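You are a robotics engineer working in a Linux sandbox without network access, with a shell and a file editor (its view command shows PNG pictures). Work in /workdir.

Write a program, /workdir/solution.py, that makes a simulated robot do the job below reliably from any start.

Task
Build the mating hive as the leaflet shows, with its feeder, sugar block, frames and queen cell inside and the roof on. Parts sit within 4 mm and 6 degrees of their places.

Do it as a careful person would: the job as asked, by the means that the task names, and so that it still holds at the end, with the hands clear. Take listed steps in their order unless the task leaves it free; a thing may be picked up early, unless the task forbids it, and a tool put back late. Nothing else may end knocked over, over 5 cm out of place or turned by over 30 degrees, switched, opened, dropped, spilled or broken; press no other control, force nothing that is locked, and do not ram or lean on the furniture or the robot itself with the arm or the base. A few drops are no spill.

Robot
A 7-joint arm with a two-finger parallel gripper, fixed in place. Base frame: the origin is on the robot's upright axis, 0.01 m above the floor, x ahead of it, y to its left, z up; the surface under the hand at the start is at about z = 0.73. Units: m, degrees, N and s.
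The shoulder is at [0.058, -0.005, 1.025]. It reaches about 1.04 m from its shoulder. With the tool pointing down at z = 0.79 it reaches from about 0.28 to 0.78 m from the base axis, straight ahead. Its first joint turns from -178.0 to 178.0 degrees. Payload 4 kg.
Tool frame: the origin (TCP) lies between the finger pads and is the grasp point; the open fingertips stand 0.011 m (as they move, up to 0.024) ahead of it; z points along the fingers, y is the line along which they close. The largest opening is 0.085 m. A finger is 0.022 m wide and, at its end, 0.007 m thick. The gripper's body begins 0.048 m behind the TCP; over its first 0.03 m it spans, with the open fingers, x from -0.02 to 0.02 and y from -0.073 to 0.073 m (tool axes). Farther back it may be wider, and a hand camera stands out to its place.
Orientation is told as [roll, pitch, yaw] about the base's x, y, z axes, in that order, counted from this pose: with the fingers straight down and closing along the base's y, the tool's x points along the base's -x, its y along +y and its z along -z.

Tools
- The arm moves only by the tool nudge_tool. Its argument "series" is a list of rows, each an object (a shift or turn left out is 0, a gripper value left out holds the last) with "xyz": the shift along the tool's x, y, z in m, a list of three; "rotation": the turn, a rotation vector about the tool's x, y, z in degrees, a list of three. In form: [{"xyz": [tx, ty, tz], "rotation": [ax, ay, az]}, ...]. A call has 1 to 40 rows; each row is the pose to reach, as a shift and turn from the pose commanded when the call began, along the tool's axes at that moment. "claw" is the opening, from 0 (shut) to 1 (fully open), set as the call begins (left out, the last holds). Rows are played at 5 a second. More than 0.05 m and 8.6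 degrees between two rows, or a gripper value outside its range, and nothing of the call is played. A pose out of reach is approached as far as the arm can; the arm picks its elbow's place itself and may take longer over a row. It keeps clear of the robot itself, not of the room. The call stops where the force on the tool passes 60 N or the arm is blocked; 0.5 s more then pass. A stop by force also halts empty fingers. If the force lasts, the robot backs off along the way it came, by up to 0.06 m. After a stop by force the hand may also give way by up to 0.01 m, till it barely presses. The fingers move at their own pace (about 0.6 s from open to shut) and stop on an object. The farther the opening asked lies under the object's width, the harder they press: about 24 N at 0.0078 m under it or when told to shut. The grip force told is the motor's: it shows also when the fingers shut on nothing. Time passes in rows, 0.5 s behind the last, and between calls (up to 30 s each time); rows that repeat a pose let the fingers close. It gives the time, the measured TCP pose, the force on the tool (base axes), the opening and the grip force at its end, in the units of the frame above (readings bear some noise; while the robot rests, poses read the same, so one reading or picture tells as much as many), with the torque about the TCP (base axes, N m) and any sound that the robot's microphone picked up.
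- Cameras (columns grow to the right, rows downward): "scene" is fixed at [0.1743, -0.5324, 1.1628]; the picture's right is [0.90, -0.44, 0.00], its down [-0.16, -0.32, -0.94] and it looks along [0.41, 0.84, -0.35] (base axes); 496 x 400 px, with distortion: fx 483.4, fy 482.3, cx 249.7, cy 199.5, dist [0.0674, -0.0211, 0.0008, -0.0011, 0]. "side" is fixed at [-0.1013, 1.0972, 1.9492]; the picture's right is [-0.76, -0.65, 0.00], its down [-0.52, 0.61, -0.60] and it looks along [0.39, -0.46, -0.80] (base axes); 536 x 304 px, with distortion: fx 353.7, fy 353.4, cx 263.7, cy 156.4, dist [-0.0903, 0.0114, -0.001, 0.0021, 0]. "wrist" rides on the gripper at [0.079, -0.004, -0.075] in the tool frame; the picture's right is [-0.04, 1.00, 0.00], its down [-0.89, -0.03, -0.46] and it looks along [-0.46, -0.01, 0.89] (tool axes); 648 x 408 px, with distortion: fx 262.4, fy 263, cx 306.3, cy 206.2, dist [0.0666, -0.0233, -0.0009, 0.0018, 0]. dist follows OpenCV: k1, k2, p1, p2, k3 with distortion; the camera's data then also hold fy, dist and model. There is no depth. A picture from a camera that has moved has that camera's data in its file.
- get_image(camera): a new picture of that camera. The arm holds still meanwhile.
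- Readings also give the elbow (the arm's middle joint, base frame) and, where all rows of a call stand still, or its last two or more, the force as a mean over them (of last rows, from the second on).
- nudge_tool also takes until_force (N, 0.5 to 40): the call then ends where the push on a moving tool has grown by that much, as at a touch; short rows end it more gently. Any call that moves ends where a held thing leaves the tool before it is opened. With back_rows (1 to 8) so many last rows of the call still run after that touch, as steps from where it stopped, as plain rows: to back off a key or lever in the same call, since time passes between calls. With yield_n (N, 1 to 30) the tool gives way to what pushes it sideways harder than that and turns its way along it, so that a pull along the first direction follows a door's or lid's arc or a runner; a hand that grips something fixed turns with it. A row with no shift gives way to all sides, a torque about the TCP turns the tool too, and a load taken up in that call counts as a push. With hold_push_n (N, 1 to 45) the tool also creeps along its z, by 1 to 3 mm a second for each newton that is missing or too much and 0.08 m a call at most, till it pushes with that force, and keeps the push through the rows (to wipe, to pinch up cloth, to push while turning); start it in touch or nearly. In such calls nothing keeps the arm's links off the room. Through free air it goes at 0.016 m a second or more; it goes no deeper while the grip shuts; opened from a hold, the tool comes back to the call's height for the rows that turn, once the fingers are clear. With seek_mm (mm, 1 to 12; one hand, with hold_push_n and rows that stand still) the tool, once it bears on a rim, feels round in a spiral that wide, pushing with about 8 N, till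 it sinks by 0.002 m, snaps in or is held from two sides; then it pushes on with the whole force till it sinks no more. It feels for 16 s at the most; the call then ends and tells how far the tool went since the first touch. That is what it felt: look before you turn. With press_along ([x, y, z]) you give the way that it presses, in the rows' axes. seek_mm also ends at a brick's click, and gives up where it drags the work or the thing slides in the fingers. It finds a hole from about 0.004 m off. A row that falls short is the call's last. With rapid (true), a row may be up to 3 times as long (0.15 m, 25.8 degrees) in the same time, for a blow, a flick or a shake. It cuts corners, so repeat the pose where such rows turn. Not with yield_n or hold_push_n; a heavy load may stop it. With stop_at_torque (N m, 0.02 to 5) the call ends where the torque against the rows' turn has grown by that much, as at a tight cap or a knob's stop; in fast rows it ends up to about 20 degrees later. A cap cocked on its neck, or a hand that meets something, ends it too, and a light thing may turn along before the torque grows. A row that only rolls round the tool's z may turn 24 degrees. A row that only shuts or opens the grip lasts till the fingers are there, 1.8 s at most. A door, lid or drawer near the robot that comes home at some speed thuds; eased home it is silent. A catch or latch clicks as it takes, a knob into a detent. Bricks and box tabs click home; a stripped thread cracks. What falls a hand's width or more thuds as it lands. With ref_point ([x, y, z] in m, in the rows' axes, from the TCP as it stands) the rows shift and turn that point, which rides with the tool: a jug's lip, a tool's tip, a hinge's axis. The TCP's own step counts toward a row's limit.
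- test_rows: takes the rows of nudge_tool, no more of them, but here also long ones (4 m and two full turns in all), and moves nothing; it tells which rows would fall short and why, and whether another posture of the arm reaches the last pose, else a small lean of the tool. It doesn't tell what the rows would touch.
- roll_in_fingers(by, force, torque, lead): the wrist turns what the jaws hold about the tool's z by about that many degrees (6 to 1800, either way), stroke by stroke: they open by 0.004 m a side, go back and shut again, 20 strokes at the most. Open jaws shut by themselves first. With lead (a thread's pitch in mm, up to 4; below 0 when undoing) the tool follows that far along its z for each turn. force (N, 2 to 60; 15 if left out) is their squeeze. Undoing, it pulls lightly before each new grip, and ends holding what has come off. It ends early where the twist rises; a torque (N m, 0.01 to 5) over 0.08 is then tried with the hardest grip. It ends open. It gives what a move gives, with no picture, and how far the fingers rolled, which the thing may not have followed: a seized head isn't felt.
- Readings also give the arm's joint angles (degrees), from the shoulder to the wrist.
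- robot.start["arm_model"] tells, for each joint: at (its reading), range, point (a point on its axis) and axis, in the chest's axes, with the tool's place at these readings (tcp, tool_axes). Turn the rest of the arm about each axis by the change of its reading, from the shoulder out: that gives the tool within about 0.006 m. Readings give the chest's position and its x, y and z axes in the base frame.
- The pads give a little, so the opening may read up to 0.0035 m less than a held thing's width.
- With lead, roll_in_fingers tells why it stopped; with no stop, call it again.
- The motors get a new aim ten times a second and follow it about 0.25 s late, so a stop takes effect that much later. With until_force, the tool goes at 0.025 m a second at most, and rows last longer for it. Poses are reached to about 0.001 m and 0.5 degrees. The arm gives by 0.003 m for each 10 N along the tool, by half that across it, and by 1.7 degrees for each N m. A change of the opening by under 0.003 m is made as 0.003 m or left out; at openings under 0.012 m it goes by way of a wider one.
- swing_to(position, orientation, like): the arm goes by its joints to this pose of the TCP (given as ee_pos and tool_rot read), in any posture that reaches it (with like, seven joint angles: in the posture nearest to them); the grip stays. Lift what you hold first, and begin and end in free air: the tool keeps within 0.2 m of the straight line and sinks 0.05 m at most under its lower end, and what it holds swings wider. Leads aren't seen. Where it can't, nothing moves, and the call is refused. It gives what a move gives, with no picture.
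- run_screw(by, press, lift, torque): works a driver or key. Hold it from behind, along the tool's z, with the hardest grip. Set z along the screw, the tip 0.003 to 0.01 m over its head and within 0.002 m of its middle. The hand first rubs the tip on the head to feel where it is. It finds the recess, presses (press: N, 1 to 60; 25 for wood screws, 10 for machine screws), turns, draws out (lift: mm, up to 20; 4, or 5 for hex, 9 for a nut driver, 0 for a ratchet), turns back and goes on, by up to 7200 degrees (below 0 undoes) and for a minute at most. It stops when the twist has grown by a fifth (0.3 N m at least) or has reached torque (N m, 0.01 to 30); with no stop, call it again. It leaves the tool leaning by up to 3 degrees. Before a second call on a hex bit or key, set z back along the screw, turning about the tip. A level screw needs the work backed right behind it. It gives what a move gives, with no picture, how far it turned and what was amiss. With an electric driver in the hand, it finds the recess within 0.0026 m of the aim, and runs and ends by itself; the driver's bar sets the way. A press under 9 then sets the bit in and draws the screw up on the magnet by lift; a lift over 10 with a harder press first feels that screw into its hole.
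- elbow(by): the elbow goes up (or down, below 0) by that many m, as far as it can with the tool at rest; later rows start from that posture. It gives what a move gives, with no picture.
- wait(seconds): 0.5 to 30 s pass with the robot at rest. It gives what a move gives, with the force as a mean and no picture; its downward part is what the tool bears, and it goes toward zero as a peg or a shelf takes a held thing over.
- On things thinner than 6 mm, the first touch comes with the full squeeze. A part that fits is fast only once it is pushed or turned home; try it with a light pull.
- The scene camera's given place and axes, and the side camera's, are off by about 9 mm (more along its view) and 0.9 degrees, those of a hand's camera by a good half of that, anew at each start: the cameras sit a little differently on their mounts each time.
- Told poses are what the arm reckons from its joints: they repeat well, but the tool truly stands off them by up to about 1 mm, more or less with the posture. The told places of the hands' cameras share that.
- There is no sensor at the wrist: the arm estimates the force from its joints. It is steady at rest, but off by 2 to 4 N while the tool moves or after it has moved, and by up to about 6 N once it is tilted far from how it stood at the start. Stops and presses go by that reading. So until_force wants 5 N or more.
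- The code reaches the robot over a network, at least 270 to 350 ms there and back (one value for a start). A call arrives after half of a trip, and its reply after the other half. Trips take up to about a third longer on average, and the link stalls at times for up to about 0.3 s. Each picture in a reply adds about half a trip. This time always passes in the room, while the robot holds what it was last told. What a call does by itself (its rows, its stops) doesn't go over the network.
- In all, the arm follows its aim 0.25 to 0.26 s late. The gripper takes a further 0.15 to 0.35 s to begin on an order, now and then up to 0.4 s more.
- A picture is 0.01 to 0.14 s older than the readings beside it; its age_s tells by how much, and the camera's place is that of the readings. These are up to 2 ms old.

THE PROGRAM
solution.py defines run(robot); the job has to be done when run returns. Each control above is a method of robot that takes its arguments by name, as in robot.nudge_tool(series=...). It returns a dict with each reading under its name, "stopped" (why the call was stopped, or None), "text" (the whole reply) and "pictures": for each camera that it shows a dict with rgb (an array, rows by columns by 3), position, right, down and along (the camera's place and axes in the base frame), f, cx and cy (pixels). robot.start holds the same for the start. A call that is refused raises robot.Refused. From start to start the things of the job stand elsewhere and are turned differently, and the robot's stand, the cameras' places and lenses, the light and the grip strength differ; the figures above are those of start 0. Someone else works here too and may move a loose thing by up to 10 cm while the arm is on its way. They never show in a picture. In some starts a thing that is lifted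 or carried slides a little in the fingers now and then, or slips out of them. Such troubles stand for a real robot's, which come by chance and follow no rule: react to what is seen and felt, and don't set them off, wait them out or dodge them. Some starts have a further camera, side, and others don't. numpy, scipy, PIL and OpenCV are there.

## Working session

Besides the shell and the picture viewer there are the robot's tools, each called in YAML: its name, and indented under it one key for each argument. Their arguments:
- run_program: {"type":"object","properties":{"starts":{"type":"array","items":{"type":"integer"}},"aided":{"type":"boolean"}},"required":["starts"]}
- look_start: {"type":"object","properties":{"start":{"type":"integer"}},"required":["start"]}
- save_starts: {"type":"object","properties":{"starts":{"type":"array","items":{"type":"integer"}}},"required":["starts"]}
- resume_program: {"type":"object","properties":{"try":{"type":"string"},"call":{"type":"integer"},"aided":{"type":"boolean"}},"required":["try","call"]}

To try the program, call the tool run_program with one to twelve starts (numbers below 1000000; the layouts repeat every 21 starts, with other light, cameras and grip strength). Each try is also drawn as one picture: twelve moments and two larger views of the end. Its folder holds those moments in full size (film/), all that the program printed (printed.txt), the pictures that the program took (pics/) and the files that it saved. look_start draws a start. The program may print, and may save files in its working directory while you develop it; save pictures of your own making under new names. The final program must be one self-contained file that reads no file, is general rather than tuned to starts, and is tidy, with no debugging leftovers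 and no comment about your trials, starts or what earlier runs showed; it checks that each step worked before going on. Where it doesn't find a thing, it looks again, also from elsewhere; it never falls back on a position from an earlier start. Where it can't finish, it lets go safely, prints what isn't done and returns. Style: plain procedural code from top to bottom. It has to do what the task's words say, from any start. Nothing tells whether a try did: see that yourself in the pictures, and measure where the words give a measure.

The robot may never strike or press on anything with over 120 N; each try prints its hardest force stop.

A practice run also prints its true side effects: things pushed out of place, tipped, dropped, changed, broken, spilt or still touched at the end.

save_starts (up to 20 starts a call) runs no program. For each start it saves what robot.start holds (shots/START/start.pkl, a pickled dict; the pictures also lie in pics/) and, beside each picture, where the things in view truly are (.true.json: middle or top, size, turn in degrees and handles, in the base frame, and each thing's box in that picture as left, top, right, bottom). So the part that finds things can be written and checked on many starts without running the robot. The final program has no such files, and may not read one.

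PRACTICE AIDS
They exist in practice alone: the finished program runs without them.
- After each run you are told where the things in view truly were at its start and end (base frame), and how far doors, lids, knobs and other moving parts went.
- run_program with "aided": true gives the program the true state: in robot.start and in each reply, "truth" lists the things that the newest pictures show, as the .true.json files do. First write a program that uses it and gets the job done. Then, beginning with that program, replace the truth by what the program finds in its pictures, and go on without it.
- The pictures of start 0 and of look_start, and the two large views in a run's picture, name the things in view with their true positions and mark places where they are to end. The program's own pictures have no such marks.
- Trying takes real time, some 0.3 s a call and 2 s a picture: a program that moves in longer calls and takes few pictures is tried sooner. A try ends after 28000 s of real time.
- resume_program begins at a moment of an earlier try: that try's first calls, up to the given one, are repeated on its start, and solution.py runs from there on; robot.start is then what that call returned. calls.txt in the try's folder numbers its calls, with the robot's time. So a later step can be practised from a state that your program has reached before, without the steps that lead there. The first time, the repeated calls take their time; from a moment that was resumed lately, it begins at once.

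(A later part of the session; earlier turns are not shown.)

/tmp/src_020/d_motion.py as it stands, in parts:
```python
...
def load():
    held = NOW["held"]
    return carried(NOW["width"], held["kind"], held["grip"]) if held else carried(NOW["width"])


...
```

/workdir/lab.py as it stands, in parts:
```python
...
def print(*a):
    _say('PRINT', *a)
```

```bash
cd /workdir && python -c "
import pickle,numpy as np
np.set_printoptions(precision=4,suppress=True,linewidth=200)
L=pickle.load(open('runs/020_start98/log.pkl','rb'))
for i in range(36,62):
    n,kw,r,x=L[i]
    print(i,n,len(kw.get('series',[])),{k:v for k,v in kw.items() if k!='series'},np.round(kw['series'][-1]['xyz'],4) if 'series' in kw else '',r.get('ee_pos'),r.get('tool_rot'),r.get('wrist_force'),r.get('joint angles'),(r.get('stopped') or '')[:110])
"
```

```text
36 get_image 0 {'camera': 'wrist'}  None None None None 
37 nudge_tool 15 {} [-0.0531  0.     -0.1459] [0.4139, 0.0041, 0.9394] [-0.1, -20.1, 132.0] [0.5, -1.1, -1.4] [6.1, 24.9, 22.9, 101.1, -20.7, 74.6, -22.8] 
38 nudge_tool 17 {} [ 0.0236  0.0391 -0.0127] [0.4024, -0.0417, 0.9434] [-0.9, 69.6, 59.0] [0.5, 0.7, -0.7] [51.5, 60.9, 52.0, 89.9, 11.5, 89.0, -124.9] 
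39 elbow 0 {'by': 0.15}  [0.4028, -0.0417, 0.9433] [-0.7, 69.6, 59.1] [0.6, 0.7, 0.0] [26.2, 50.9, 5.3, 88.6, 33.3, 101.1, -153.9] 
40 nudge_tool 34 {'until_force': 8} [-0.1238  0.0001  0.0457] [0.4026, -0.0418, 0.8594] [-0.5, 70.0, 59.4] [1.0, 1.6, 3.3] [28.9, 60.5, 9.8, 88.0, 29.6, 92.5, -155.9] stopped in row 24: the force on the tool changed by as much as was asked; the commanded pose now lies on the r
41 nudge_tool 9 {} [ 0.0788  0.     -0.0291] [0.4023, -0.0415, 0.9438] [-0.6, 69.9, 59.4] [0.3, 0.6, -0.5] [29.2, 51.1, 10.2, 88.8, 31.5, 99.7, -151.3] 
42 nudge_tool 1 {} [-0.0001 -0.      0.    ] [0.4021, -0.0413, 0.9433] [-0.4, 69.9, 59.5] [0.4, 0.4, -0.4] [29.2, 51.2, 10.2, 88.8, 31.5, 99.6, -151.3] 
43 nudge_tool 34 {'until_force': 8} [-0.1239 -0.      0.0456] [0.4027, -0.0413, 0.8593] [-0.3, 70.1, 59.5] [0.0, 2.6, 3.1] [29.5, 60.8, 10.8, 87.9, 29.0, 92.4, -155.3] stopped in row 24: the force on the tool changed by as much as was asked; the commanded pose now lies on the r
44 nudge_tool 10 {} [ 0.0788  0.     -0.0291] [0.4026, -0.041, 0.9432] [0.1, 69.8, 59.9] [-0.4, 0.6, 0.1] [29.8, 51.3, 11.3, 88.6, 31.0, 99.3, -150.5] 
45 nudge_tool 1 {} [ 0.0001 -0.      0.0001] [0.4026, -0.041, 0.9428] [0.1, 69.8, 59.9] [-0.5, 0.6, 0.1] [29.8, 51.4, 11.3, 88.6, 30.9, 99.3, -150.5] 
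46 nudge_tool 34 {'until_force': 8} [-0.1237 -0.0001  0.0457] [0.4026, -0.0419, 0.8594] [-0.1, 69.9, 59.7] [0.1, -0.1, 5.5] [30.0, 60.7, 11.7, 88.0, 28.6, 91.9, -154.6] stopped in row 24: the force on the tool changed by as much as was asked; the commanded pose now lies on the r
47 nudge_tool 9 {} [ 0.0788  0.     -0.0291] [0.4027, -0.0414, 0.9434] [0.0, 69.8, 59.9] [1.6, -1.0, 0.5] [31.1, 51.4, 13.6, 88.7, 30.1, 98.6, -149.2] 
48 nudge_tool 1 {} [0. 0. 0.] [0.4025, -0.0415, 0.9432] [0.1, 69.8, 59.9] [1.5, -1.1, 0.5] [31.1, 51.5, 13.6, 88.7, 30.1, 98.6, -149.2] 
49 nudge_tool 34 {'until_force': 8} [-0.1238 -0.      0.0457] [0.4031, -0.0417, 0.8594] [-0.1, 70.0, 60.2] [0.1, 1.5, 2.5] [30.7, 60.7, 12.5, 88.2, 28.4, 91.5, -154.1] stopped in row 24: the force on the tool changed by as much as was asked; the commanded pose now lies on the r
50 nudge_tool 9 {} [ 0.0788  0.     -0.0291] [0.4028, -0.0415, 0.9433] [0.2, 69.9, 60.4] [0.0, 2.2, -0.6] [31.8, 51.4, 14.4, 89.1, 30.0, 98.1, -148.8] 
51 nudge_tool 1 {} [0. 0. 0.] [0.4028, -0.0416, 0.9429] [0.2, 69.9, 60.5] [0.1, 2.2, -0.5] [31.8, 51.5, 14.4, 89.0, 30.0, 98.1, -148.8] 
52 nudge_tool 34 {'until_force': 8} [-0.1238  0.      0.0456] [0.4026, -0.0414, 0.8595] [-0.4, 69.6, 59.4] [-0.2, -0.4, 2.0] [31.0, 60.6, 13.5, 88.2, 27.5, 91.1, -153.5] stopped in row 24: the force on the tool changed by as much as was asked; the commanded pose now lies on the r
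53 nudge_tool 9 {} [ 0.0787  0.     -0.029 ] [0.4029, -0.0414, 0.9437] [0.0, 69.7, 59.9] [1.3, 0.3, -1.5] [32.2, 51.5, 15.5, 88.8, 29.3, 98.0, -148.2] 
54 nudge_tool 1 {} [-0.      0.0001  0.0001] [0.4028, -0.0414, 0.9433] [0.1, 69.8, 59.9] [1.2, 0.3, -1.4] [32.2, 51.6, 15.5, 88.8, 29.3, 98.0, -148.2] 
55 nudge_tool 34 {'until_force': 8} [-0.1238  0.      0.0457] [0.4026, -0.0418, 0.8593] [-0.1, 69.8, 59.7] [0.6, 0.1, 3.5] [31.5, 60.8, 14.4, 88.1, 27.1, 91.0, -152.9] stopped in row 24: the force on the tool changed by as much as was asked; the commanded pose now lies on the r
56 nudge_tool 10 {} [ 0.0788  0.     -0.0291] [0.4026, -0.0412, 0.9434] [0.1, 69.7, 59.9] [-0.9, -0.3, 1.3] [32.7, 51.6, 16.4, 88.8, 28.9, 97.7, -147.7] 
57 nudge_tool 17 {} [-0.0194  0.0129 -0.0408] [0.4138, 0.004, 0.9392] [0.0, -20.2, 132.3] [0.3, 0.1, -1.9] [-18.8, 25.1, -12.2, 99.9, -8.3, 71.2, -36.8] 
58 nudge_tool 33 {'until_force': 8} [ 0.0455 -0.      0.1233] [0.4145, 0.0044, 0.8077] [0.1, -20.2, 132.2] [-0.1, 1.8, -0.9] [-18.4, 38.5, -12.2, 108.0, -6.8, 50.0, -34.9] 
59 get_image 0 {'camera': 'wrist'}  None None None None 
60 nudge_tool 6 {'until_force': 7} [0.003  0.0004 0.0085] [0.4141, 0.0039, 0.7983] [0.1, -20.2, 132.2] [-0.1, 0.3, 0.0] [-18.4, 39.6, -12.1, 108.3, -6.8, 48.6, -34.6] 
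61 nudge_tool 9 {'until_force': 7} [ 0.0045 -0.      0.0122] [0.4139, 0.004, 0.786] [0.1, -20.2, 132.2] [1.1, 0.3, 0.1] [-18.2, 41.0, -11.9, 108.7, -6.7, 46.8, -34.3] 
```

View /workdir/runs/020_start98/film.png

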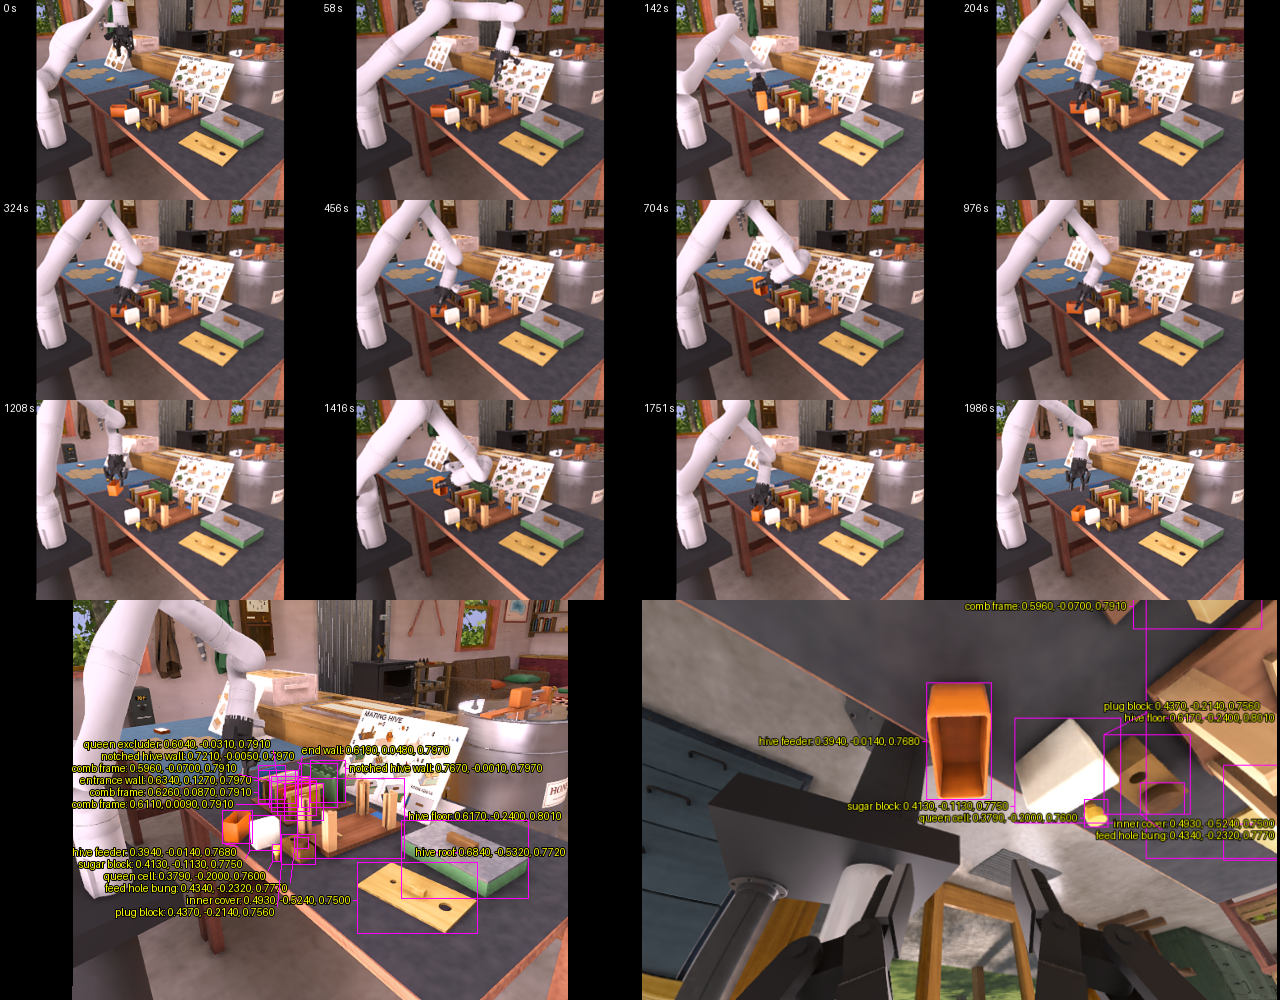

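```bash
cd /workdir && cat src/g_find.py; ls runs/020_start98/pics | head -20
```

```text
# ---------------------------------------------------------------- finding the things

NOMINAL_TABLE = 0.73
WANTED = ["roof", "cover", "leaflet", "stand", "side wall", "side wall", "entrance wall", "end wall",
          "feeder", "sugar block", "plug block", "bung", "queen cell"]
STANDS_AT = dict.fromkeys(SLOTS, 0.008) | {"bung": 0.028, "leaflet": 0.0027}  # heights of the holders


def viewpoint(target, distance, roll, lean, sway=0, lift=12):
    """The tool pose that has the target `lift` degrees above the middle of the camera's picture."""
    axes = from_polar(polar(pose(target))[0], 0, 0, sway * DEG, -lean * DEG, roll * DEG)[:3, :3]
    camera = pose(axes=axes) @ NOW["mount"]
    return pose(target - distance * camera[:3, :3] @ [0, -np.sin(lift * DEG), np.cos(lift * DEG)] - camera[:3, 3], axes)


def work_spot(radius=0.6, turn=0.0):
    """A point of the table, told from the middle of the work area."""
    return from_polar(NOW["bearing"] + turn * DEG, radius, NOW["table"])[:3, 3]


def look_from(robot, tools):
    """Pictures from those of these tool poses to which the way is free."""
    views = []
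    for T in tools:
        rise(robot)
        if way_across(NOW["aim"], T, load()):
            travel(robot, T)
            views.append(look(robot))
    return views or [look(robot)]


def survey(robot, radius=0.68, distance=0.42, lean=24):
    """Pictures of the whole work area, from well above it."""
    return look_from(robot, [eased(viewpoint(work_spot(radius, turn), distance, 0, lean, lift=8))
                             for turn in range(-52, 53, 26)])


def look_around(robot, target, distance, count):
    """Pictures of a point from several sides, from about this far."""
    rows, obstacles = load(), boxes_of(all_but(NOW["held"]))
    angles = grid(np.arange(-count, count + 1) * 26, np.arange(-18, 46, 9), np.arange(-24, 25, 12))
    for far in distance + np.arange(6) * 0.04:
        tools = np.array([viewpoint(target, far, *a) for a in angles])
        usable = [k for k in np.flatnonzero((strain(tools) < 0.7) & (size(angles[:, 1:]) < 46))
                  if depth_under(tools[k], rows) < -0.02 and room_along([tools[k]], rows, obstacles) > 0.019]
        if len(usable) > 10 * count:
            break
    if not usable:
        return survey(robot)
    angles, chosen = angles[usable] * [0.3, 1, 1], [0]
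    while len(chosen) < count:
        chosen.append(np.argmax(size(angles[:, None] - angles[chosen]).min(1)))
    return look_from(robot, [tools[usable[k]] for k in sorted(chosen, reverse=bool(polar(NOW["aim"])[5] > 0))])


def has_room(thing, T):
    """Whether a thing could be at T without running into the others."""
    rows = boxes(SHAPES[thing["kind"]], T)
    return all(clearance(rows, boxes(SHAPES[t["kind"]], t["pose"])) > (-0.002 if t["kind"] == thing["kind"] else -0.012)
               for t in all_but(*model_of(thing)[1], NOW["held"]) if "lost" not in t)


def sweep(views, thing, poses, within, doubt):
    """Search the views for a thing that lies like one of these poses, with any yaw and within a square around it."""
    groups, count = ([views], 24) if thing["kind"] == "leaflet" else ([[view] for view in views], 3)
    found = [(score, T, group) for group in groups for rest in poses
             for score, T in search(group, model_of(thing)[0], rest, within, count) if has_room(thing, T)]
    found, guesses = sorted(found, key=lambda f: -f[0])[:5 + count + 2 * len(poses)], []
    for result in sorted((measure(group, thing, T, 0.01, doubt) for _, T, group in found), key=merit, reverse=True):
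        if merit(result) > 0.2 and not any(near(T, result["pose"], 0.006, 20) for T in guesses):
            guesses += both_ways(thing, result["pose"])
    results = [measure(views, thing, T, 0.01, doubt) for T in guesses[:3 + len(poses)]]
    return [result for result in results if has_room(thing, result["pose"])]


def turned_over(kind, T):
    """T, and T turned in each way that leaves the thing's box much as it is."""
    middle, count = pose(middle_of(kind)), 4 if len(solid(SHAPES[kind])) == 1 else 2
    return [T @ middle @ pose(axes=spin([k * 2 * np.pi / count, 0, 0]) @ spin([0, 0, yaw])) @ inv(middle)
            for k in range(count) for yaw in (0, np.pi)]


def leaning_fits(views, thing, middle, within):
    """Fits of a part that may lean on something, around a point of the table."""
    known, found = [t for t in all_but(NOW["held"]) if "lost" not in t], []
    views = [unexplained(view, known) for view in views]
    for T in search_leaning(views, thing["kind"], middle, within):
        if not any(near(T, other, 0.008, 20) for other in found):
            found.append(T)
    best = max((measure_freely(views, thing, T) for T in found[:8]), key=evidence)
    whole = sum(sight(view, thing["kind"], best["pose"], [])["weight"].sum() for view in views)
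    return [measure_freely(views, thing, T) for T in turned_over(thing["kind"], best["pose"])
            if best["expected"] > 0.3 * whole]


def recognise(views, thing, middle, within):
    """The best fit of a thing around a point of the table, however it lies; None if the views don't show it."""
    kind = thing["kind"]
    lying = [shifted(rest, middle) for rest in rests(kind)]
    places = slot_places(kind) + [p for step in STEPS if step[0] == kind for p in hive_places(step)[:1]]
    twins = [t["pose"] for t in all_but(thing) if t["kind"] == kind]
    results = [measure(views, thing, T, 0.006, RESTING) for T in [pose_of(p) for p in places] + [thing.get("pose")]
               if T is not None and not any(near(T, twin, 0.018) for twin in twins)]
    for poses in ([raised(lying[0], STANDS_AT.get(kind, 0))], lying[kind not in STANDS_AT:]):
        results = sorted(results + sweep(views, thing, poses, within, RESTING), key=merit, reverse=True)
        if results and merit(results[0]) > 0.62:
            break
    if "lost" not in thing or not places:
        trace("guesses", thing, results)
        return max(filter(convincing, results), key=merit, default=None)
    guesses = results[:3] + list(filter(convincing, leaning_fits(views, thing, middle, within)))
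    results += [dict(measure_freely(views, thing, guess["pose"]), leaning=True) for guess in guesses]
    trace("guesses", thing, results)
    return max(filter(convincing, results), key=lambda r: evidence(r) * (1 - 0.06 * ("leaning" in r)), default=None)


def as_fallen(kind, T, start):
    """Of the poses that look like T, the one that a part falling from the pose `start` most likely took."""
    if kind in ROUND and abs(T[2, 2]) < 0.9:
        return T @ upright((0, 0, 0), np.arctan2(T[2, 1], T[2, 0]))
    if len(SHAPES[kind]) > 1:
        return T
    away = UP + 0.3 * unit((middle_of(kind, T) - start[:3, 3]) * [1, 1, 0])
    return max(turned_over(kind, T)[::2], key=lambda P: P[:3, 2] @ away + 0.6 * abs(P[:3, 1] @ start[:3, 1]))


def seek(robot, thing):
    """Find a thing that isn't where it was: first around that place, then all over the table."""
    thing["lost"] = True
    middle = np.r_[thing["pose"][:2, 3], NOW["table"]]
    result = recognise(look_around(robot, middle + 0.04 * UP, 0.32, 3), thing, middle, 0.22)
    if not result:
        result = recognise(survey(robot), thing, work_spot(), 0.7)
    if not result:
        raise Trouble(f"the {thing['kind']} isn't to be seen")
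    trace("sought", thing, result)
    relocate(thing, as_fallen(thing["kind"], result["pose"], thing["pose"]))
    del thing["lost"]


def review(robot, T):
    """Check by the last picture that the loose things around T haven't been moved."""
    for thing in all_but(NOW["held"], *all_of("leaflet")):
        before = thing["pose"]
        if "seat" not in thing and "lost" not in thing and near(before, T, 0.3):
            result = measure([NOW["view"]], thing, before, 0.005, RESTING)
            if result["expected"] > 25 and result["support"] < 0.35:
                trace("neighbour", thing, result)
                seek(robot, thing)
                if not near(before, thing["pose"], 0.012):
                    return False
    return True


def missing():
    return [kind for k, kind in enumerate(WANTED) if WANTED[:k + 1].count(kind) > len(all_of(kind))]


def discover(views, kind):
    """Add a thing of this kind to those known, if the views show one; the stand is known by the parts in it."""
    bearing, radius = polar(all_of("floor")[0]["pose"])[:2]
    behind_hive = from_polar(bearing, radius + 0.27, NOW["table"])[:3, 3], 0.3
    area = behind_hive if kind == "leaflet" else (work_spot(), 0.7)
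    result = recognise(views, dict(kind="full stand" if kind == "stand" else kind), *area)
    if result:
        THINGS.append(dict(kind=kind, pose=result["pose"]))
    if result and kind == "stand":
        THINGS.extend(dict(kind=part, pose=result["pose"] @ pose(slot))
                      for part in ("frame", "excluder") for slot in slots_for(part))


def calibrate(views, floor):
    """Find how the camera sits on the hand, and the table's height, from views of the hive's floor."""
    T = floor["pose"]
    for depths in (np.arange(-3, 4) * 0.008, [0]):
        results = [max((measure([view], floor, shifted(T, depth * eye_of(view)[:3, 2]), 0.012, ROUGH)
                        for depth in depths), key=merit) for view in views]
        good = [k for k, result in enumerate(results) if merit(result) > 0.45 and result["expected"] > 100]
        if len(good) < 4:
            return False
        NOW["eye fix"], T, discord = hand_eye([views[k] for k in good], [results[k] for k in good], T)
    trace("calibrated", results, discord, T)
    floor["pose"], NOW["table"] = T, T[2, 3]
    return discord < 2.5


def find_floor(robot, views):
    """Find the hive's floor in these views and set the camera right by it; gives the further views taken."""
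    floor, levels = dict(kind="floor"), [pose(work_spot() + z * UP) for z in (-0.008, 0.012)]
    results = [result for view in views for result in sweep([view], floor, levels, 0.6, ROUGH)]
    if not results:
        return []
    trace("floor", max(results, key=lambda r: merit(r) * min(r["expected"], 250)))
    floor["pose"] = max(results, key=lambda r: merit(r) * min(r["expected"], 250))["pose"]
    closer = look_around(robot, floor["pose"][:3, 3] + 0.06 * UP, 0.27, 5)
    if calibrate(views + closer, floor):
        THINGS.append(floor)
    else:
        NOW["eye fix"] = np.eye(4)
    return closer


def find_everything(robot):
    """Look the table over, from farther and nearer, until all things of the job are known."""
    scene = robot.start["pictures"]["scene"]
    middle = scene["position"] + np.array(scene["along"]) * (0.8 - scene["position"][2]) / scene["along"][2]
    NOW["bearing"], views = polar(pose(middle))[0], []
    update_hive()
    move(robot, [raised(NOW["aim"], 0.08)])
    unwind(robot, from_polar(NOW["bearing"] - 52 * DEG, 0.5, 1.1))
    set_opening(robot, FULL_OPENING)
    for radius, distance, lean in ((0.68, 0.42, 24), (0.5, 0.36, 10), (0.75, 0.42, 36)):
        views += survey(robot, radius, distance, lean)
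        if not THINGS:
            views += find_floor(robot, views)
        for kind in missing() if THINGS else []:
            discover(views, kind)
        if not missing():
            break
    trace("known")
    if lacking := set(missing()) - {"leaflet", "plug block"}:
        raise Trouble("not to be seen: " + ", ".join(sorted(lacking)))
    footprints = np.concatenate([extent(t["kind"], t["pose"]) for t in THINGS if t["kind"] != "leaflet"])
    NOW["table edges"] = ConvexHull(footprints[:, :2]).equations
000_scene.json
000_scene.png
000_side.json
000_side.png
000_wrist.json
000_wrist.png
006_wrist.json
006_wrist.png
009_wrist.json
009_wrist.png
011_wrist.json
011_wrist.png
014_wrist.json
014_wrist.png
016_wrist.json
016_wrist.png
020_wrist.json
020_wrist.png
024_wrist.json
024_wrist.png
```

```bash
cd /workdir && cat vt.py; cat fake.py | head -60; cat t2.py | head -30; cat st.py | head -40
```

```text
import os; os.environ['OMP_NUM_THREADS']='1'; os.environ['OPENBLAS_NUM_THREADS']='1'
import glob, pickle, sys, time, tl
for _f in sorted(glob.glob('/workdir/src/*.py')): exec(compile(open(_f).read(),_f,'exec'))
np.set_printoptions(precision=2,suppress=True,linewidth=170)
KIND={'hive floor':'floor','notched hive wall':'side wall','entrance wall':'entrance wall','end wall':'end wall','comb frame':'frame','queen excluder':'excluder','hive feeder':'feeder','sugar block':'sugar block','inner cover':'cover','queen cell':'queen cell','feed hole bung':'bung','hive roof':'roof','plug block':'plug block','hive parts stand':'stand','leaflet':'leaflet'}
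def loadrun(d,build=True):
    L=pickle.load(open(d+'/log.pkl','rb')); files=sorted(glob.glob(d+'/pics/*_wrist.png')); st=L[0][2]; V=[]
    tool=pose(st['ee_pos'],Rotation.from_euler('xyz',st['tool_rot'],degrees=True).as_matrix()@FINGERS_DOWN)
    NOW['mount']=inv(tool)@camera_pose(st['pictures']['wrist']); NOW['eye fix']=np.eye(4)
    G=[l for l in L if l[0]=='get_image' and 'wrist' in l[2]['pictures']]; files=files[len(files)-len(G):]
    for f,(n,kw,r,x) in zip(files,G):
        shot=dict(r['pictures']['wrist'],file=f,tag=x['tag'],truth=r.get('truth'),width=x['width']); V.append(getview(shot) if build else shot)
    return L,V
def getview(shot):
    shot=dict(shot,rgb=cv2.imread(shot['file'])[:,:,::-1].copy()); v=make_view(shot,shot['width']); v.update(shot=shot,tag=shot['tag'],truth=shot['truth']); return v
def truethings(lists):
    T={}
    for l in lists:
        for t in l or []:
            if t['name'] in KIND:
                k=KIND[t['name']]; P=upright(np.r_[t['centre'][:2],t['foot_top_z'][0]],t['yaw']*DEG)
                if k=='floor': P=P@pose([0.016,0,0])
                T[k,round(t['centre'][0],2),round(t['centre'][1],2)]=dict(kind=k,pose=P,t=t)
    return list(T.values())
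def undist(v):
    s=v['shot']; return cv2.undistort(s['rgb'],v['lens'],np.array(s['dist'],float))[:,:,::-1]
def draw(v,things,z=2,edges=False):
    I=cv2.resize(np.clip(undist(v)*1.15,0,255).astype(np.uint8),None,fx=z,fy=z,interpolation=cv2.INTER_CUBIC)
    if edges:
        for p in v['pixels']: I[int((p[1]+.5)*z),int((p[0]+.5)*z)]=(0,255,255)
    for t in things:
        s=sight(v,t['kind'],t['pose'],[o for o in things if o is not t]); m=misses(s,s['pixels'])
        for p,e in zip(s['pixels'],m): cv2.circle(I,tuple(((p+0.5)*z*8-4).astype(int)),5,(0,255,0) if abs(e)<1 else (255,0,255),-1,cv2.LINE_AA,3)
    return I
K6=np.array([1e3,1e3,1e3,57.3,57.3,57.3])
def pics(d):
    L=pickle.load(open(d+'/log.pkl','rb')); files=sorted(glob.glob(d+'/pics/*_wrist.png'),key=lambda f:int(f.split('/')[-1].split('_')[0])); st=L[0][2]
    tool=pose(st['ee_pos'],Rotation.from_euler('xyz',st['tool_rot'],degrees=True).as_matrix()@FINGERS_DOWN)
    mount=inv(tool)@camera_pose(st['pictures']['wrist'])
    G=[l for l in L if l[0]=='get_image' and 'wrist' in l[2]['pictures']]; files=files[len(files)-len(G):]
    return [None]+[dict(r['pictures']['wrist'],file=f,tag=x['tag'],truth=r.get('truth'),width=x['width'],x=x,mount=mount,start=st) for f,(n,kw,r,x) in zip(files,G)]
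def restore(shot):
    x=shot['x']; THINGS[:]=[dict(t) for t in x['things']]; NOW.update({'mount':shot['mount'],'eye fix':x['fix'],'table':x['table'],'tool':x['tool'],'aim':x['tool'],'width':x['width'],'held':([t for t in THINGS if t['held']]+[None])[0]})
    NOW['skyline']=NOW['table']+0.14
    update_hive(); NOW['view']=getview(shot); return NOW['view']
import tl, numpy as np
from scipy.spatial.transform import Rotation as Rot
class Fake:
    class Refused(Exception): pass
    def __init__(s,i,G):
        s.start=tl.start(i); s.G=G; s.i=i; s.T=G['pose'](s.start['ee_pos'],Rot.from_euler('xyz',s.start['tool_rot'],degrees=True).as_matrix()@G['FINGERS_DOWN']); s.rows=0; s.worst=0; s.low=9
    def nudge_tool(s,series,**kw):
        G=s.G; P=[s.T]+[s.T@G['pose'](r['xyz'],Rot.from_rotvec(r['rotation'],degrees=True).as_matrix()) for r in series]; assert len(series)<=40
        for A,B in zip(P,P[1:]):
            g=G['gap'](A,B); assert np.linalg.norm(g[:3])<=0.05 and np.degrees(np.linalg.norm(g[3:]))<=8.6,g
        s.T=P[-1]; s.rows+=len(series); s.worst=max(s.worst,G['strain'](np.array(P[3:]+P[-1:])).max()); s.low=min(s.low,min(p[2,3] for p in P))
        return dict(ee_pos=s.T[:3,3],tool_rot=Rot.from_matrix(s.T[:3,:3]@G['FINGERS_DOWN']).as_euler('xyz',degrees=True),gripper_width=0.085,wrist_force=[0,0,0],stopped=None)
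    def get_image(s,camera): return dict(truth=tl.truth(s.i))
from vt import *
import vt; vt.trace=lambda *a:None
ims=[]
for d,ks in (('runs/014_start47',(46,47,48,49)),('runs/013_start45',(41,42,43,44))):
    P=pics(d)
    for k in ks:
        s=P[k]; H=[t for t in s['x']['things'] if t['held']]; N=[t for t in P[k+1]['x']['things'] if t['held']]
        v=restore(s); tool=tool_of(v)
        if k==ks[0]: h=dict(N[0]); NOW['held']=h; learn_grip(v,tool@h['grip']); g=h['grip']; print(bool(H))
        NOW['held']=h
        I=draw(v,[dict(kind='held',pose=tool@g)],z=5,edges=True)
        s=sight(v,'held',tool@g,[]); p=s['pixels']; u=int(p[:,0].mean()); a,b=int(p[:,1].min()),int(p[:,1].max())
        ims.append(np.vstack([I[(a-15)*5:(a+15)*5,(u-18)*5:(u+18)*5],I[(b-15)*5:(b+15)*5,(u-18)*5:(u+18)*5]]))
tl.sheet(ims,8,'v/a.png')
import sys,re,numpy as np,collections
S=collections.defaultdict(list)
for d in sys.argv[1:]:
    for l in open(d+'/trace.txt'):
        m=re.search(r'(confirm|track|guide|examine|neighbour) ([a-z ]+) ([\d.]+)/(\d+)/([\d.]+)',l)
        if m: S[m[1],m[2]].append([float(m[3]),float(m[4]),float(m[5])])
for k in sorted(S):
    v=np.array(S[k]); print('%-9s %-13s n%3d sup min %.2f med %.2f | exp min %3d med %3d | paint min %.2f med %.2f'%(*k,len(v),v[:,0].min(),np.median(v[:,0]),v[:,1].min(),np.median(v[:,1]),v[:,2].min(),np.median(v[:,2])))
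```

```bash
cd /workdir && cat src/c_vision.py
```

```text
# ---------------------------------------------------------------- edges of the shapes

OUTLINES = {}


def block_edges(b):
    """Points along a block's edges, one to a row: point, direction, both faces' normals, rounding."""
    rows, axes, half, side = [], np.eye(3), b["half"], -1 if b["hole"] else 1
    for along in range(2 if b["hole"] else 3):
        i, j = [k for k in range(3) if k != along]
        rounding, cut = (b["corner"], b["rim"]) if along == 2 else (b["rim"], b["corner"])
        count = int(2 * (half[along] - cut) / (3 * MM))
        for t, p, q in grid((np.arange(count) + 0.5) / max(count, 1) * 2 - 1, [1, -1], [1, -1]):
            point = axes[along] * t * (half[along] - cut) + p * half[i] * axes[i] + q * half[j] * axes[j]
            rows.append(np.r_[point, axes[along], side * p * axes[i], q * axes[j], rounding])
    count = int(b["corner"] * np.pi / 2 / (1.5 * MM))
    for t, q in grid((np.arange(4 * count * (count > 1)) + 0.5) / max(count, 1) * np.pi / 2, [1, -1]):
        out = np.array([np.cos(t), np.sin(t), 0])
        point = np.sign(out) * (half - b["corner"]) + out * b["corner"] + q * half[2] * UP
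        rows.append(np.r_[point, np.cross(UP, out), side * out, q * UP, b["rim"]])
    rows = np.array(rows)
    rows[:, :3] += b["middle"]
    return rows[rows[:, 11] > 0] if b["hole"] else rows


def inside(shape, points):
    hit = np.zeros(len(points), bool)
    for b in solid(shape):
        out, corner = np.abs(points - b["middle"]) - b["half"], b["corner"] * (b["corner"] > 2 * MM)
        hit |= (out < 1e-9).all(1) & (size(np.maximum(out[:, :2] + corner, 0)) <= corner + 1e-9)
    return hit


def outline(kind):
    if kind not in OUTLINES:
        OUTLINES[kind] = shape_edges(SHAPES[kind])
    return OUTLINES[kind]


def shape_edges(shape):
    """The edges of a whole shape: the outer ones, and the inner ones where one block stands on another."""
    parts = [block_edges(b) for b in shape]
    owner = np.repeat(np.arange(len(shape)), [len(p) for p in parts])
    point, along, a, b, rounding = np.split(np.concatenate(parts), [3, 6, 9, 12], axis=1)
    both, beside, beyond = (inside(shape, point + 0.1 * MM * way) for way in (a + b, a - b, b - a))
    hole = np.array([s["hole"] for s in shape])[owner]
    inner = both & beyond & ~beside & ~hole
    keep = inner | hole | ~(both | beside | beyond)
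    b[inner], rounding[inner] = -b[inner], 0
    colour = np.array([s["colour"] or "" for s in shape])[owner]
    edges = dict(point=point, along=along, a=a, b=b, rounding=rounding, inner=inner, colour=colour)
    return {name: values[keep] for name, values in edges.items()}


def top_edges(edges, T):
    """Which edges bound a coloured face that looks up, and the way out of that face at each."""
    a, b = edges["a"] @ T[:3, :3].T, edges["b"] @ T[:3, :3].T
    top = (np.maximum(a[:, 2], b[:, 2]) > 0.4) & ~edges["inner"] & (edges["colour"] != "")
    return top, np.where(a[:, 2:] > b[:, 2:], b, a)


def hidden(shape, T, eye, points):
    """Which of these points a shape at pose T hides from the eye."""
    eye, points, hit = put(inv(T), eye), put(inv(T), points), np.zeros(len(points), bool)
    slope = 1 / (eye - points + 1e-12)
    for b in solid(shape):
        half = b["half"] - 0.3 * (b["rim"] + b["corner"] * (1 - UP))
        first, second = (b["middle"] - half - points) * slope, (b["middle"] + half - points) * slope
        enter, leave = np.minimum(first, second).max(1), np.maximum(first, second).min(1)
        hit |= (enter < leave) & (leave > 0) & (enter < 1)
    return hit


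# ---------------------------------------------------------------- edges in a picture

WAYS = 12
COLOURS = {  # ranges of hue, saturation and value
    "wood": (10, 62, 0.08, 0.68, 0.24, 1), "brown": (8, 55, 0.25, 0.8, 0.07, 0.75),
    "brick": (-5, 40, 0.25, 0.78, 0.18, 0.75), "orange": (10, 43, 0.5, 1, 0.3, 1),
    "yellow": (36, 70, 0.35, 1, 0.5, 1), "green": (90, 165, 0.14, 1, 0.12, 1),
    "blue": (195, 245, 0.22, 1, 0.2, 1), "red": (-20, 17, 0.5, 1, 0.25, 1),
    "white": (-60, 300, 0, 0.25, 0.5, 1), "grey": (-60, 300, 0, 0.25, 0.25, 0.9)}


def camera_pose(shot):
    axes = np.array([shot["right"], shot["down"], shot["along"]], float).T
    return pose(shot["position"], Rotation.from_matrix(axes).as_matrix())


def picture_edges(image, valid):
    """Edge points to a fraction of a pixel, with the angle of each one's normal."""
    smooth = cv2.GaussianBlur(image, (0, 0), 0.6)
    dx, dy = (cv2.Scharr(smooth, cv2.CV_32F, k, 1 - k) / 32 for k in (1, 0))
    xx, yy, xy = dot(dx, dx), dot(dy, dy), dot(dx, dy)
    strength = np.sqrt((xx + yy + np.hypot(xx - yy, 2 * xy)) / 2)
    cosine, sine = (cv2.GaussianBlur(m, (0, 0), 1.0) for m in (xx - yy, 2 * xy))
    least = np.maximum(0.2 * cv2.dilate(strength, np.ones((5, 5))),
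                       np.maximum(2.5 + 0.02 * smooth.mean(2), 2.5 * np.percentile(strength, 30)))
    v, u = np.nonzero(valid & (strength > least))
    du = (cosine[v, u] > 0).astype(int)
    before, here, after = (strength[v + k * (1 - du), u + k * du] for k in (-1, 0, 1))
    shift = 0.5 * (before - after) / np.minimum(before - 2 * here + after, -1e-6)
    peak = (here >= before) & (here > after)
    return (np.c_[u + shift * du, v + shift * (1 - du)][peak],
            np.arctan2(sine[v, u], cosine[v, u])[peak] / 2 % np.pi)


def colour_maps(image):
    hsv = cv2.cvtColor(np.clip(image / 255, 0, 1), cv2.COLOR_RGB2HSV)
    hsv[..., 0] = (hsv[..., 0] + 60) % 360 - 60
    return {name: cv2.inRange(hsv, limits[::2], limits[1::2]) > 0 for name, limits in COLOURS.items()}


def edge_keys(pixels, angles):
    return np.c_[pixels, 2 * np.cos(2 * angles), 2 * np.sin(2 * angles)]


def make_view(shot, width):
    """A picture of the hand's camera without its distortion, with its edges and the distances to them."""
    rows, columns = shot["rgb"].shape[:2]
    lens = np.array([[shot["f"], 0, shot["cx"] - 0.5], [0, shot.get("fy", shot["f"]), shot["cy"] - 0.5], [0, 0, 1]])
    maps = cv2.initUndistortRectifyMap(lens, np.array(shot.get("dist", [0] * 5), float), None, lens,
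                                       (columns, rows), cv2.CV_32FC1)
    image = cv2.remap(shot["rgb"].astype(np.float32), *maps, cv2.INTER_CUBIC, borderMode=cv2.BORDER_REPLICATE)
    valid = cv2.erode(cv2.remap(np.ones((rows, columns), np.uint8), *maps, cv2.INTER_NEAREST),
                      np.ones((7, 7)), borderValue=0) > 0
    pixels, angles = picture_edges(image, valid)
    distance = np.empty((WAYS, rows, columns), np.uint8)
    for k in range(WAYS):
        u, v = np.rint(pixels[np.cos(2 * (angles - np.pi * k / WAYS)) > np.cos(1.8 * np.pi / WAYS)]).astype(int).T
        free = np.ones((rows, columns), np.uint8)
        free[v, u] = 0
        distance[k] = np.minimum(8 * cv2.distanceTransform(free, cv2.DIST_L2, 5), 255)
    return dict(told=camera_pose(shot), width=width, lens=lens, valid=valid, pixels=pixels, angles=angles,
                tree=cKDTree(edge_keys(pixels, angles)), distance=distance, colours=colour_maps(image))


def eye_of(view):
    return view["told"] @ NOW["eye fix"]


def tool_of(view):
    return view["told"] @ inv(NOW["mount"])


def project(view, points):
    seen = put(inv(eye_of(view)), points) @ view["lens"].T
    return seen[:, :2] / np.maximum(seen[:, 2:], 1e-6)


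def look_up(image, pixels):
    """The values of an image at these pixels, 0 outside it."""
    u, v = np.rint(np.clip(pixels, -1, 1e4)).astype(int).T
    rows, columns = image.shape
    return image[v % rows, u % columns] * ((u >= 0) & (u < columns) & (v >= 0) & (v < rows))


# ---------------------------------------------------------------- fitting a shape to pictures

def sight(view, kind, T, others):
    """The edge points of a thing at pose T that this view should show, and how they move with the pose."""
    edges, eye = outline(kind), eye_of(view)
    a, b, along = (edges[name] @ T[:3, :3].T for name in ("a", "b", "along"))
    core = put(T, edges["point"]) - edges["rounding"] * (a + b)
    toward = unit(eye[:3, 3] - core)
    facing = np.c_[dot(a, toward), dot(b, toward)]
    border = facing.prod(1) < 0
    out = unit(np.cross(along, toward))
    out = np.where(border[:, None], out * np.sign(dot(out, a + b))[:, None], unit(a + b))
    points = core + edges["rounding"] * out
    pixels = project(view, points)
    shown = np.where(edges["inner"], facing.min(1), facing.max(1)) > 0
    shown &= (border | (edges["rounding"][:, 0] < 1.8 * MM)) & (size(np.cross(along, toward)) > 0.15)
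    index = np.flatnonzero(shown & look_up(view["valid"], pixels) & (dot(toward, eye[:3, 2]) < -0.2))
    blockers = [(hand_shape(view["width"])[:-3], tool_of(view)), (SHAPES[kind], T)]
    blockers += [(SHAPES[o["kind"]], tool_of(view) @ o["grip"] if o is NOW["held"] else o["pose"]) for o in others]
    for shape, place in blockers:
        index = index[~hidden(shape, place, eye[:3, 3], points[index] + 0.3 * MM * out[index])]
    points, pixels = points[index], pixels[index]
    rates = np.stack([project(view, points + 1e-5 * e) - pixels for e in np.eye(3)], -1) / 1e-5
    tangent = dot(rates, along[index, None])
    normal = unit(tangent) @ [[0, 1], [-1, 0]]
    weight = np.where(border, 1.0, np.where(edges["inner"], 0.3, 0.5))[index] * np.minimum(size(tangent) / 1500, 1)
    top, outward = top_edges(edges, T)
    within = project(view, points - (edges["rounding"][index] + 2.2 * MM) * outward[index])
    colour = np.where(top, edges["colour"], "")[index]
    paint = {name: look_up(view["colours"][name], within[colour == name]) for name in set(colour) - {""}}
    return dict(view=view, index=index, points=points, pixels=pixels, normal=normal, weight=weight,
                angle=np.arctan2(normal[:, 1], normal[:, 0]) % np.pi,
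                rates=np.concatenate([rates, np.cross((points - T[:3, 3])[:, None], rates)], -1),
                paint=paint)


def best_step(sights, spans):
    """Of all steps within ± the rows of `spans`, the one that brings most edge points onto edges."""
    counts = [21 if span.any() else 1 for span in spans]
    steps = grid(*[np.linspace(-1, 1, n) for n in counts]).astype(np.float32)
    score = -0.02 * size(steps) * sum(s["weight"].sum() for s in sights)
    for s in sights:
        every = 1 + len(s["weight"]) * len(sights) // 400
        moves = (s["rates"][::every] @ spans.T).astype(np.float32)
        blur = 8 * np.maximum(0.8, np.abs(dot(moves.swapaxes(1, 2), s["normal"][::every, None])).max(1) / 16)
        maps = s["view"]["distance"]
        u, v = (np.clip(steps @ moves[:, k].T + np.float32(s["pixels"][::every, k] + 0.5), 0,
                        maps.shape[2 - k] - 1).astype(np.int32) for k in (0, 1))
        far = maps[np.rint(s["angle"][::every] / np.pi * WAYS).astype(int) % WAYS, v, u] / np.float32(blur)
        score = score + every * (1 / (1 + far * far)) @ s["weight"][::every]
    return steps[np.argmax(score)] @ spans


def misses(s, pixels):
    """How far across each expected edge the nearest like edge lies in the picture (px)."""
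    view = s["view"]
    far, nearest = view["tree"].query(edge_keys(pixels, s["angle"]), distance_upper_bound=3.5)
    nearest = np.minimum(nearest, len(view["pixels"]) - 1)
    alike = np.isfinite(far) & (np.cos(2 * (view["angles"][nearest] - s["angle"])) > np.cos(36 * DEG))
    return np.where(alike, dot(view["pixels"][nearest] - pixels, s["normal"]), 9.0)


def crowded(s):
    """Edge points with a parallel edge so close by that the picture runs the two together."""
    i, j = cKDTree(s["pixels"]).query_pairs(6, output_type="ndarray").T
    apart = np.abs(dot(s["pixels"][i] - s["pixels"][j], s["normal"][i]))
    close = (np.abs(dot(s["normal"][i], s["normal"][j])) > 0.997) & (apart > 0.4) & (apart < 2.6)
    return np.isin(np.arange(len(s["pixels"])), np.r_[i[close], j[close]])


def fit(views, kind, T, others, spans, doubt):
    """The pose near T at which a thing agrees best with the views.

    `spans` holds the three steps within which it is sought, `doubt` the covariance of T's error."""
    first, trust = T, np.linalg.inv(doubt)
    for scale in (1.0, 0.3):
        T = nudged(T, best_step([sight(view, kind, T, others) for view in views], spans * scale))
    for limits in ((1.6, 1.2, 1.2), (1.0, 0.7, 0.7, 0.7)):
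        sights, seen_at = [sight(view, kind, T, others) for view in views], T
        weights = [s["weight"] * np.where(crowded(s), 0.1, 1) for s in sights]
        for limit in limits:
            knowledge, pull, agreed, sharp = trust.copy(), trust @ gap(T, first), 0.0, 0.0
            for s, weight in zip(sights, weights):
                miss = misses(s, project(s["view"], put(T @ inv(seen_at), s["points"])))
                rates = dot(s["rates"].swapaxes(1, 2), s["normal"][:, None])
                weight = 2 * weight / (1 + (miss / limit) ** 2) ** 2 * (miss < 9)
                knowledge += rates.T @ (rates * weight[:, None])
                pull += rates.T @ (weight * miss)
                agreed += s["weight"] @ (np.abs(miss) < 1.0)
                sharp += s["weight"] @ (1 / (1 + 4 * miss ** 2))
            T = nudged(T, np.linalg.solve(knowledge, pull))
    expected = sum(s["weight"].sum() for s in sights)
    paint = [np.concatenate([s["paint"].get(name, []) for s in sights]) for name in COLOURS]
    right, asked = (sum(count(hits) / (len(hits) + 30) for hits in paint) for count in (np.sum, len))
    return dict(pose=T, doubt=np.linalg.inv(knowledge), support=agreed / (expected + 1), expected=expected,
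                sharp=sharp / (expected + 1), paint=(right + 0.03) / (asked + 0.03))


def spread(shift, height, tilt, turn):
    return np.diag(np.square([shift, shift, height, tilt * DEG, tilt * DEG, turn * DEG]))


def level_spans(kind, within):
    """Steps of a thing over the table that move none of its points much farther than `within`."""
    radius = size(outline(kind)["point"][:, :2]).max()
    return np.diag([within, within, 0, 0, 0, min(within / radius, 12 * DEG) * (kind not in ROUND)])[[0, 1, 5]]


def hand_eye(views, results, T):
    """The true mount of the camera, from the fits of one upright thing near T to several views.

    Also gives the thing's pose and how badly the fits disagree."""
    seen = [inv(eye_of(view)) @ r["pose"] for view, r in zip(views, results)]
    trust = [np.linalg.cholesky(np.linalg.inv(4 * r["doubt"] + spread(0.3 * MM, 0.3 * MM, 0.05, 0.05))).T
             for r in results]

    def poses(x):
        return nudged(NOW["eye fix"], x[:6]), upright(T[:3, 3] + x[6:9], yaw_of(T) + x[9])

    def errors(x):
        fix, place = poses(x)
        return np.concatenate([weights @ gap(place, view["told"] @ fix @ C) for view, C, weights in zip(views, seen, trust)]
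                              + [gap(np.eye(4), fix) / np.repeat([6 * MM, 0.8 * DEG], 3)])

    x = np.zeros(10)
    for _ in range(3):
        left = errors(x)
        x += np.linalg.lstsq(np.array([left - errors(x + 1e-5 * e) for e in np.eye(10)]).T / 1e-5, left, rcond=None)[0]
    return *poses(x), np.sqrt(np.mean(errors(x) ** 2))


# ---------------------------------------------------------------- searching a picture for a shape

CELL = 3 * MM
HEADINGS = 24


def on_level(view, pixels, z):
    """Where the rays through these pixels meet the level plane at height z."""
    eye = eye_of(view)
    rays = np.c_[pixels, np.ones(len(pixels))] @ np.linalg.inv(view["lens"]).T @ eye[:3, :3].T
    return eye[:3, 3] + rays * ((z - eye[2, 3]) / np.minimum(rays[:, 2], -1e-3))[:, None]


def level_edges(view, colour, z, origin, count):
    """Maps of the plane at height z, one for each heading: how near a border of this colour faces that way."""
    maps = np.zeros((HEADINGS, count, count), np.uint16)
    normal = np.c_[np.cos(view["angles"]), np.sin(view["angles"])]
    for side in (1, -1):
        ours = look_up(view["colours"][colour], view["pixels"] - 1.8 * side * normal)
        pixels, out = view["pixels"][ours], side * normal[ours]
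        points = on_level(view, pixels, z)
        along = on_level(view, pixels + out @ [[0, 1], [-1, 0]], z) - points
        heading = (np.arctan2(along[:, 1], along[:, 0]) / (2 * np.pi) + 0.25) * HEADINGS
        cells = np.rint((points[:, :2] - origin) / CELL)
        keep = ((cells >= 0) & (cells < count)).all(1)
        for offset in (0, 1):
            maps[(np.floor(heading[keep]).astype(int) + offset) % HEADINGS, *cells[keep].astype(int).T] = 1
    return np.array([m + cv2.dilate(m, np.ones((3, 3))) + cv2.dilate(m, np.ones((5, 5))) for m in maps])


def search(views, kind, rest, within, count):
    """The likeliest poses of a thing that lies like `rest`, with any yaw and within a square around it."""
    edges = outline(kind)
    top, outward = top_edges(edges, rest)
    index = np.flatnonzero(top & (np.abs(edges["along"] @ rest[2, :3]) < 0.1))
    index = index[~hidden(SHAPES[kind], rest, rest[:3, 3] + 50 * UP, put(rest, edges["point"][index]) + MM * UP)]
    index = index[::1 + len(index) // 110]
    points, heading = edges["point"][index] @ rest[:3, :3].T, np.arctan2(outward[index, 1], outward[index, 0])
    radius = size(points[:, :2]).max()
    half, rim = int(within / CELL), int(radius / CELL) + 2
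    levels = [(colour, round(z / CELL) * CELL) for colour, z in zip(edges["colour"][index], points[:, 2])]
    maps = {level: sum(level_edges(view, level[0], rest[2, 3] + level[1], rest[:2, 3] - (half + rim) * CELL,
                                   2 * (half + rim) + 1) for view in views) for level in set(levels)}
    turns = symmetries(kind, rest)
    yaws = np.arange(0, 2 * np.pi / turns, min(1.5 * CELL / radius, 12 * DEG))
    best = np.zeros((2, 2 * half + 1, 2 * half + 1), np.uint16)
    best_yaw = np.zeros(best.shape)
    for yaw in yaws:
        cells = np.rint(points @ spin([0, 0, yaw]).T / CELL).astype(int) + rim
        ways = np.rint((heading + yaw) / (2 * np.pi) * HEADINGS).astype(int) % HEADINGS
        score = np.zeros(best.shape[1:], np.uint16)
        for level, way, (i, j, _) in zip(levels, ways, cells):
            score += maps[level][way][i:i + len(score), j:j + len(score)]
        side = int(yaw >= np.pi)
        best_yaw[side][score > best[side]] = yaw
        np.maximum(best[side], score, out=best[side])
    found, apart = [], max(5, rim // 5)
    for _ in range(count):
        side, i, j = np.unravel_index(np.argmax(best), best.shape)
        step = np.array([(i - half) * CELL, (j - half) * CELL, 0, 0, 0, best_yaw[side, i, j]])
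        found.append((best[side, i, j] / (3 * len(index)), nudged(rest, step)))
        best[side, max(i - apart, 0):i + apart + 1, max(j - apart, 0):j + apart + 1] = 0
    return found


def symmetries(kind, T):
    """In how many yaws a thing that lies like T looks the same."""
    if kind in ROUND:
        return 36 if T[2, 2] > 0.9 else 1
    return 2 if kind not in ONE_WAY and T[2, 2] > 0.9 else 1


def unexplained(view, things):
    """A view without the edges that belong to these things."""
    sights = [sight(view, thing["kind"], thing["pose"], things) for thing in things]
    keys = view["tree"].data
    keep = cKDTree(np.concatenate([edge_keys(s["pixels"], s["angle"]) for s in sights])).query(keys)[0] > 2
    return dict(view, pixels=view["pixels"][keep], angles=view["angles"][keep], tree=cKDTree(keys[keep]))


def border_maps(view, colour, blur):
    """Maps of a picture, one for each heading: how clearly a border of this colour faces that way."""
    maps = np.zeros((HEADINGS, *view["valid"].shape), np.float32)
    for angles in (view["angles"], view["angles"] + np.pi):
        ours = look_up(view["colours"][colour], view["pixels"] - 1.8 * np.c_[np.cos(angles), np.sin(angles)])
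        u, v = np.rint(view["pixels"][ours]).astype(int).T
        apart = angles[ours] - np.arange(HEADINGS)[:, None] * 2 * np.pi / HEADINGS
        maps[:, v, u] += np.exp((np.cos(apart) - 1) / (0.02 + 0.003 * blur))
    maps = np.array([cv2.GaussianBlur(m, (0, 0), blur) for m in maps]) * np.float32(2.5 * blur)
    return np.minimum(maps, 0.8) / (1 + 4 * maps.mean(0)) * view["valid"]


def agreement(views, maps, edges, places, axes):
    """For many poses at once, how well these edge points lie on the borders in the views' maps."""
    total = 0
    for view, layers in zip(views, maps):
        toward = ((eye_of(view)[:3, 3] - places)[:, None] @ axes).astype(np.float32) - edges["point"]
        camera = (view["lens"] @ eye_of(view)[:3, :3].T @ axes).astype(np.float32)
        u, v, depth = (camera @ -toward.swapaxes(1, 2)).swapaxes(0, 1)
        u, v = u / np.maximum(depth, 0.01), v / np.maximum(depth, 0.01)
        du, dv, deeper = (camera @ np.cross(edges["a"], edges["b"]).T).swapaxes(0, 1)
        a, b = (np.einsum("ijk,jk->ij", toward, edges[face]) for face in "ab")
        heading = np.arctan2(dv - v * deeper, du - u * deeper) / (2 * np.pi) + np.where(a > b, 0.25, 0.75)
        v, u = (np.clip(x + 0.5, 0, limit - 1).astype(int) for x, limit in zip((v, u), layers.shape[2:]))
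        hits = layers[edges["layer"], np.rint(heading * HEADINGS).astype(int) % HEADINGS, v, u]
        total = total + (hits * (np.maximum(a, b) > 0)).mean(1)
    return total


def search_leaning(views, kind, spot, within):
    """The likeliest poses of a thing that lies at any angle around a spot on the table.

    Of many random poses, fewer and fewer are bettered by smaller and smaller random steps."""
    random, edges, middle = np.random.default_rng(), outline(kind), middle_of(kind)
    index = np.flatnonzero((edges["colour"] != "") & ~edges["inner"])
    index, ends = index[np.linspace(0, len(index) - 1, 64).astype(int)], extent(kind) - middle
    colours, layer = np.unique(edges["colour"][index], return_inverse=True)
    edges = dict({name: edges[name][index].astype(np.float32) for name in ("point", "a", "b")}, layer=layer)
    edges["point"] -= middle
    axes = Rotation.random(300000).as_matrix()
    heights = 0.13 * random.random(len(axes)) ** 4 - (axes[:, 2] @ ends.T).min(1)
    places = spot + np.c_[random.normal(0, within / 2.5, (len(axes), 2)), heights]
    for blur, rounds, keep in ((12, 0, 6000), (12, 15, 1500), (6, 40, 300), (3, 100, 40), (1.5, 150, 40)):
        maps = [np.array([border_maps(view, colour, blur) for colour in colours]) for view in views]
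        best = np.concatenate([agreement(views, maps, edges, places[k:k + 2000], axes[k:k + 2000])
                               for k in range(0, len(axes), 2000)])
        for _ in range(rounds):
            steps = random.normal(0, blur * MM, (len(axes), 6)) * random.random((len(axes), 1))
            turned = Rotation.from_rotvec(steps[:, 3:] * 1.5 / size(ends).max()).as_matrix() @ axes
            moved = places + steps[:, :3]
            moved[:, 2] = np.maximum(moved[:, 2], spot[2] - 2 * MM - (turned[:, 2] @ ends.T).min(1))
            score = agreement(views, maps, edges, moved, turned)
            better = score > best
            places[better], axes[better], best[better] = moved[better], turned[better], score[better]
        order = np.argsort(-best)[:keep]
        places, axes = places[order], axes[order]
    return [pose(*pair) @ pose(-middle) for pair in zip(places, axes)]
```

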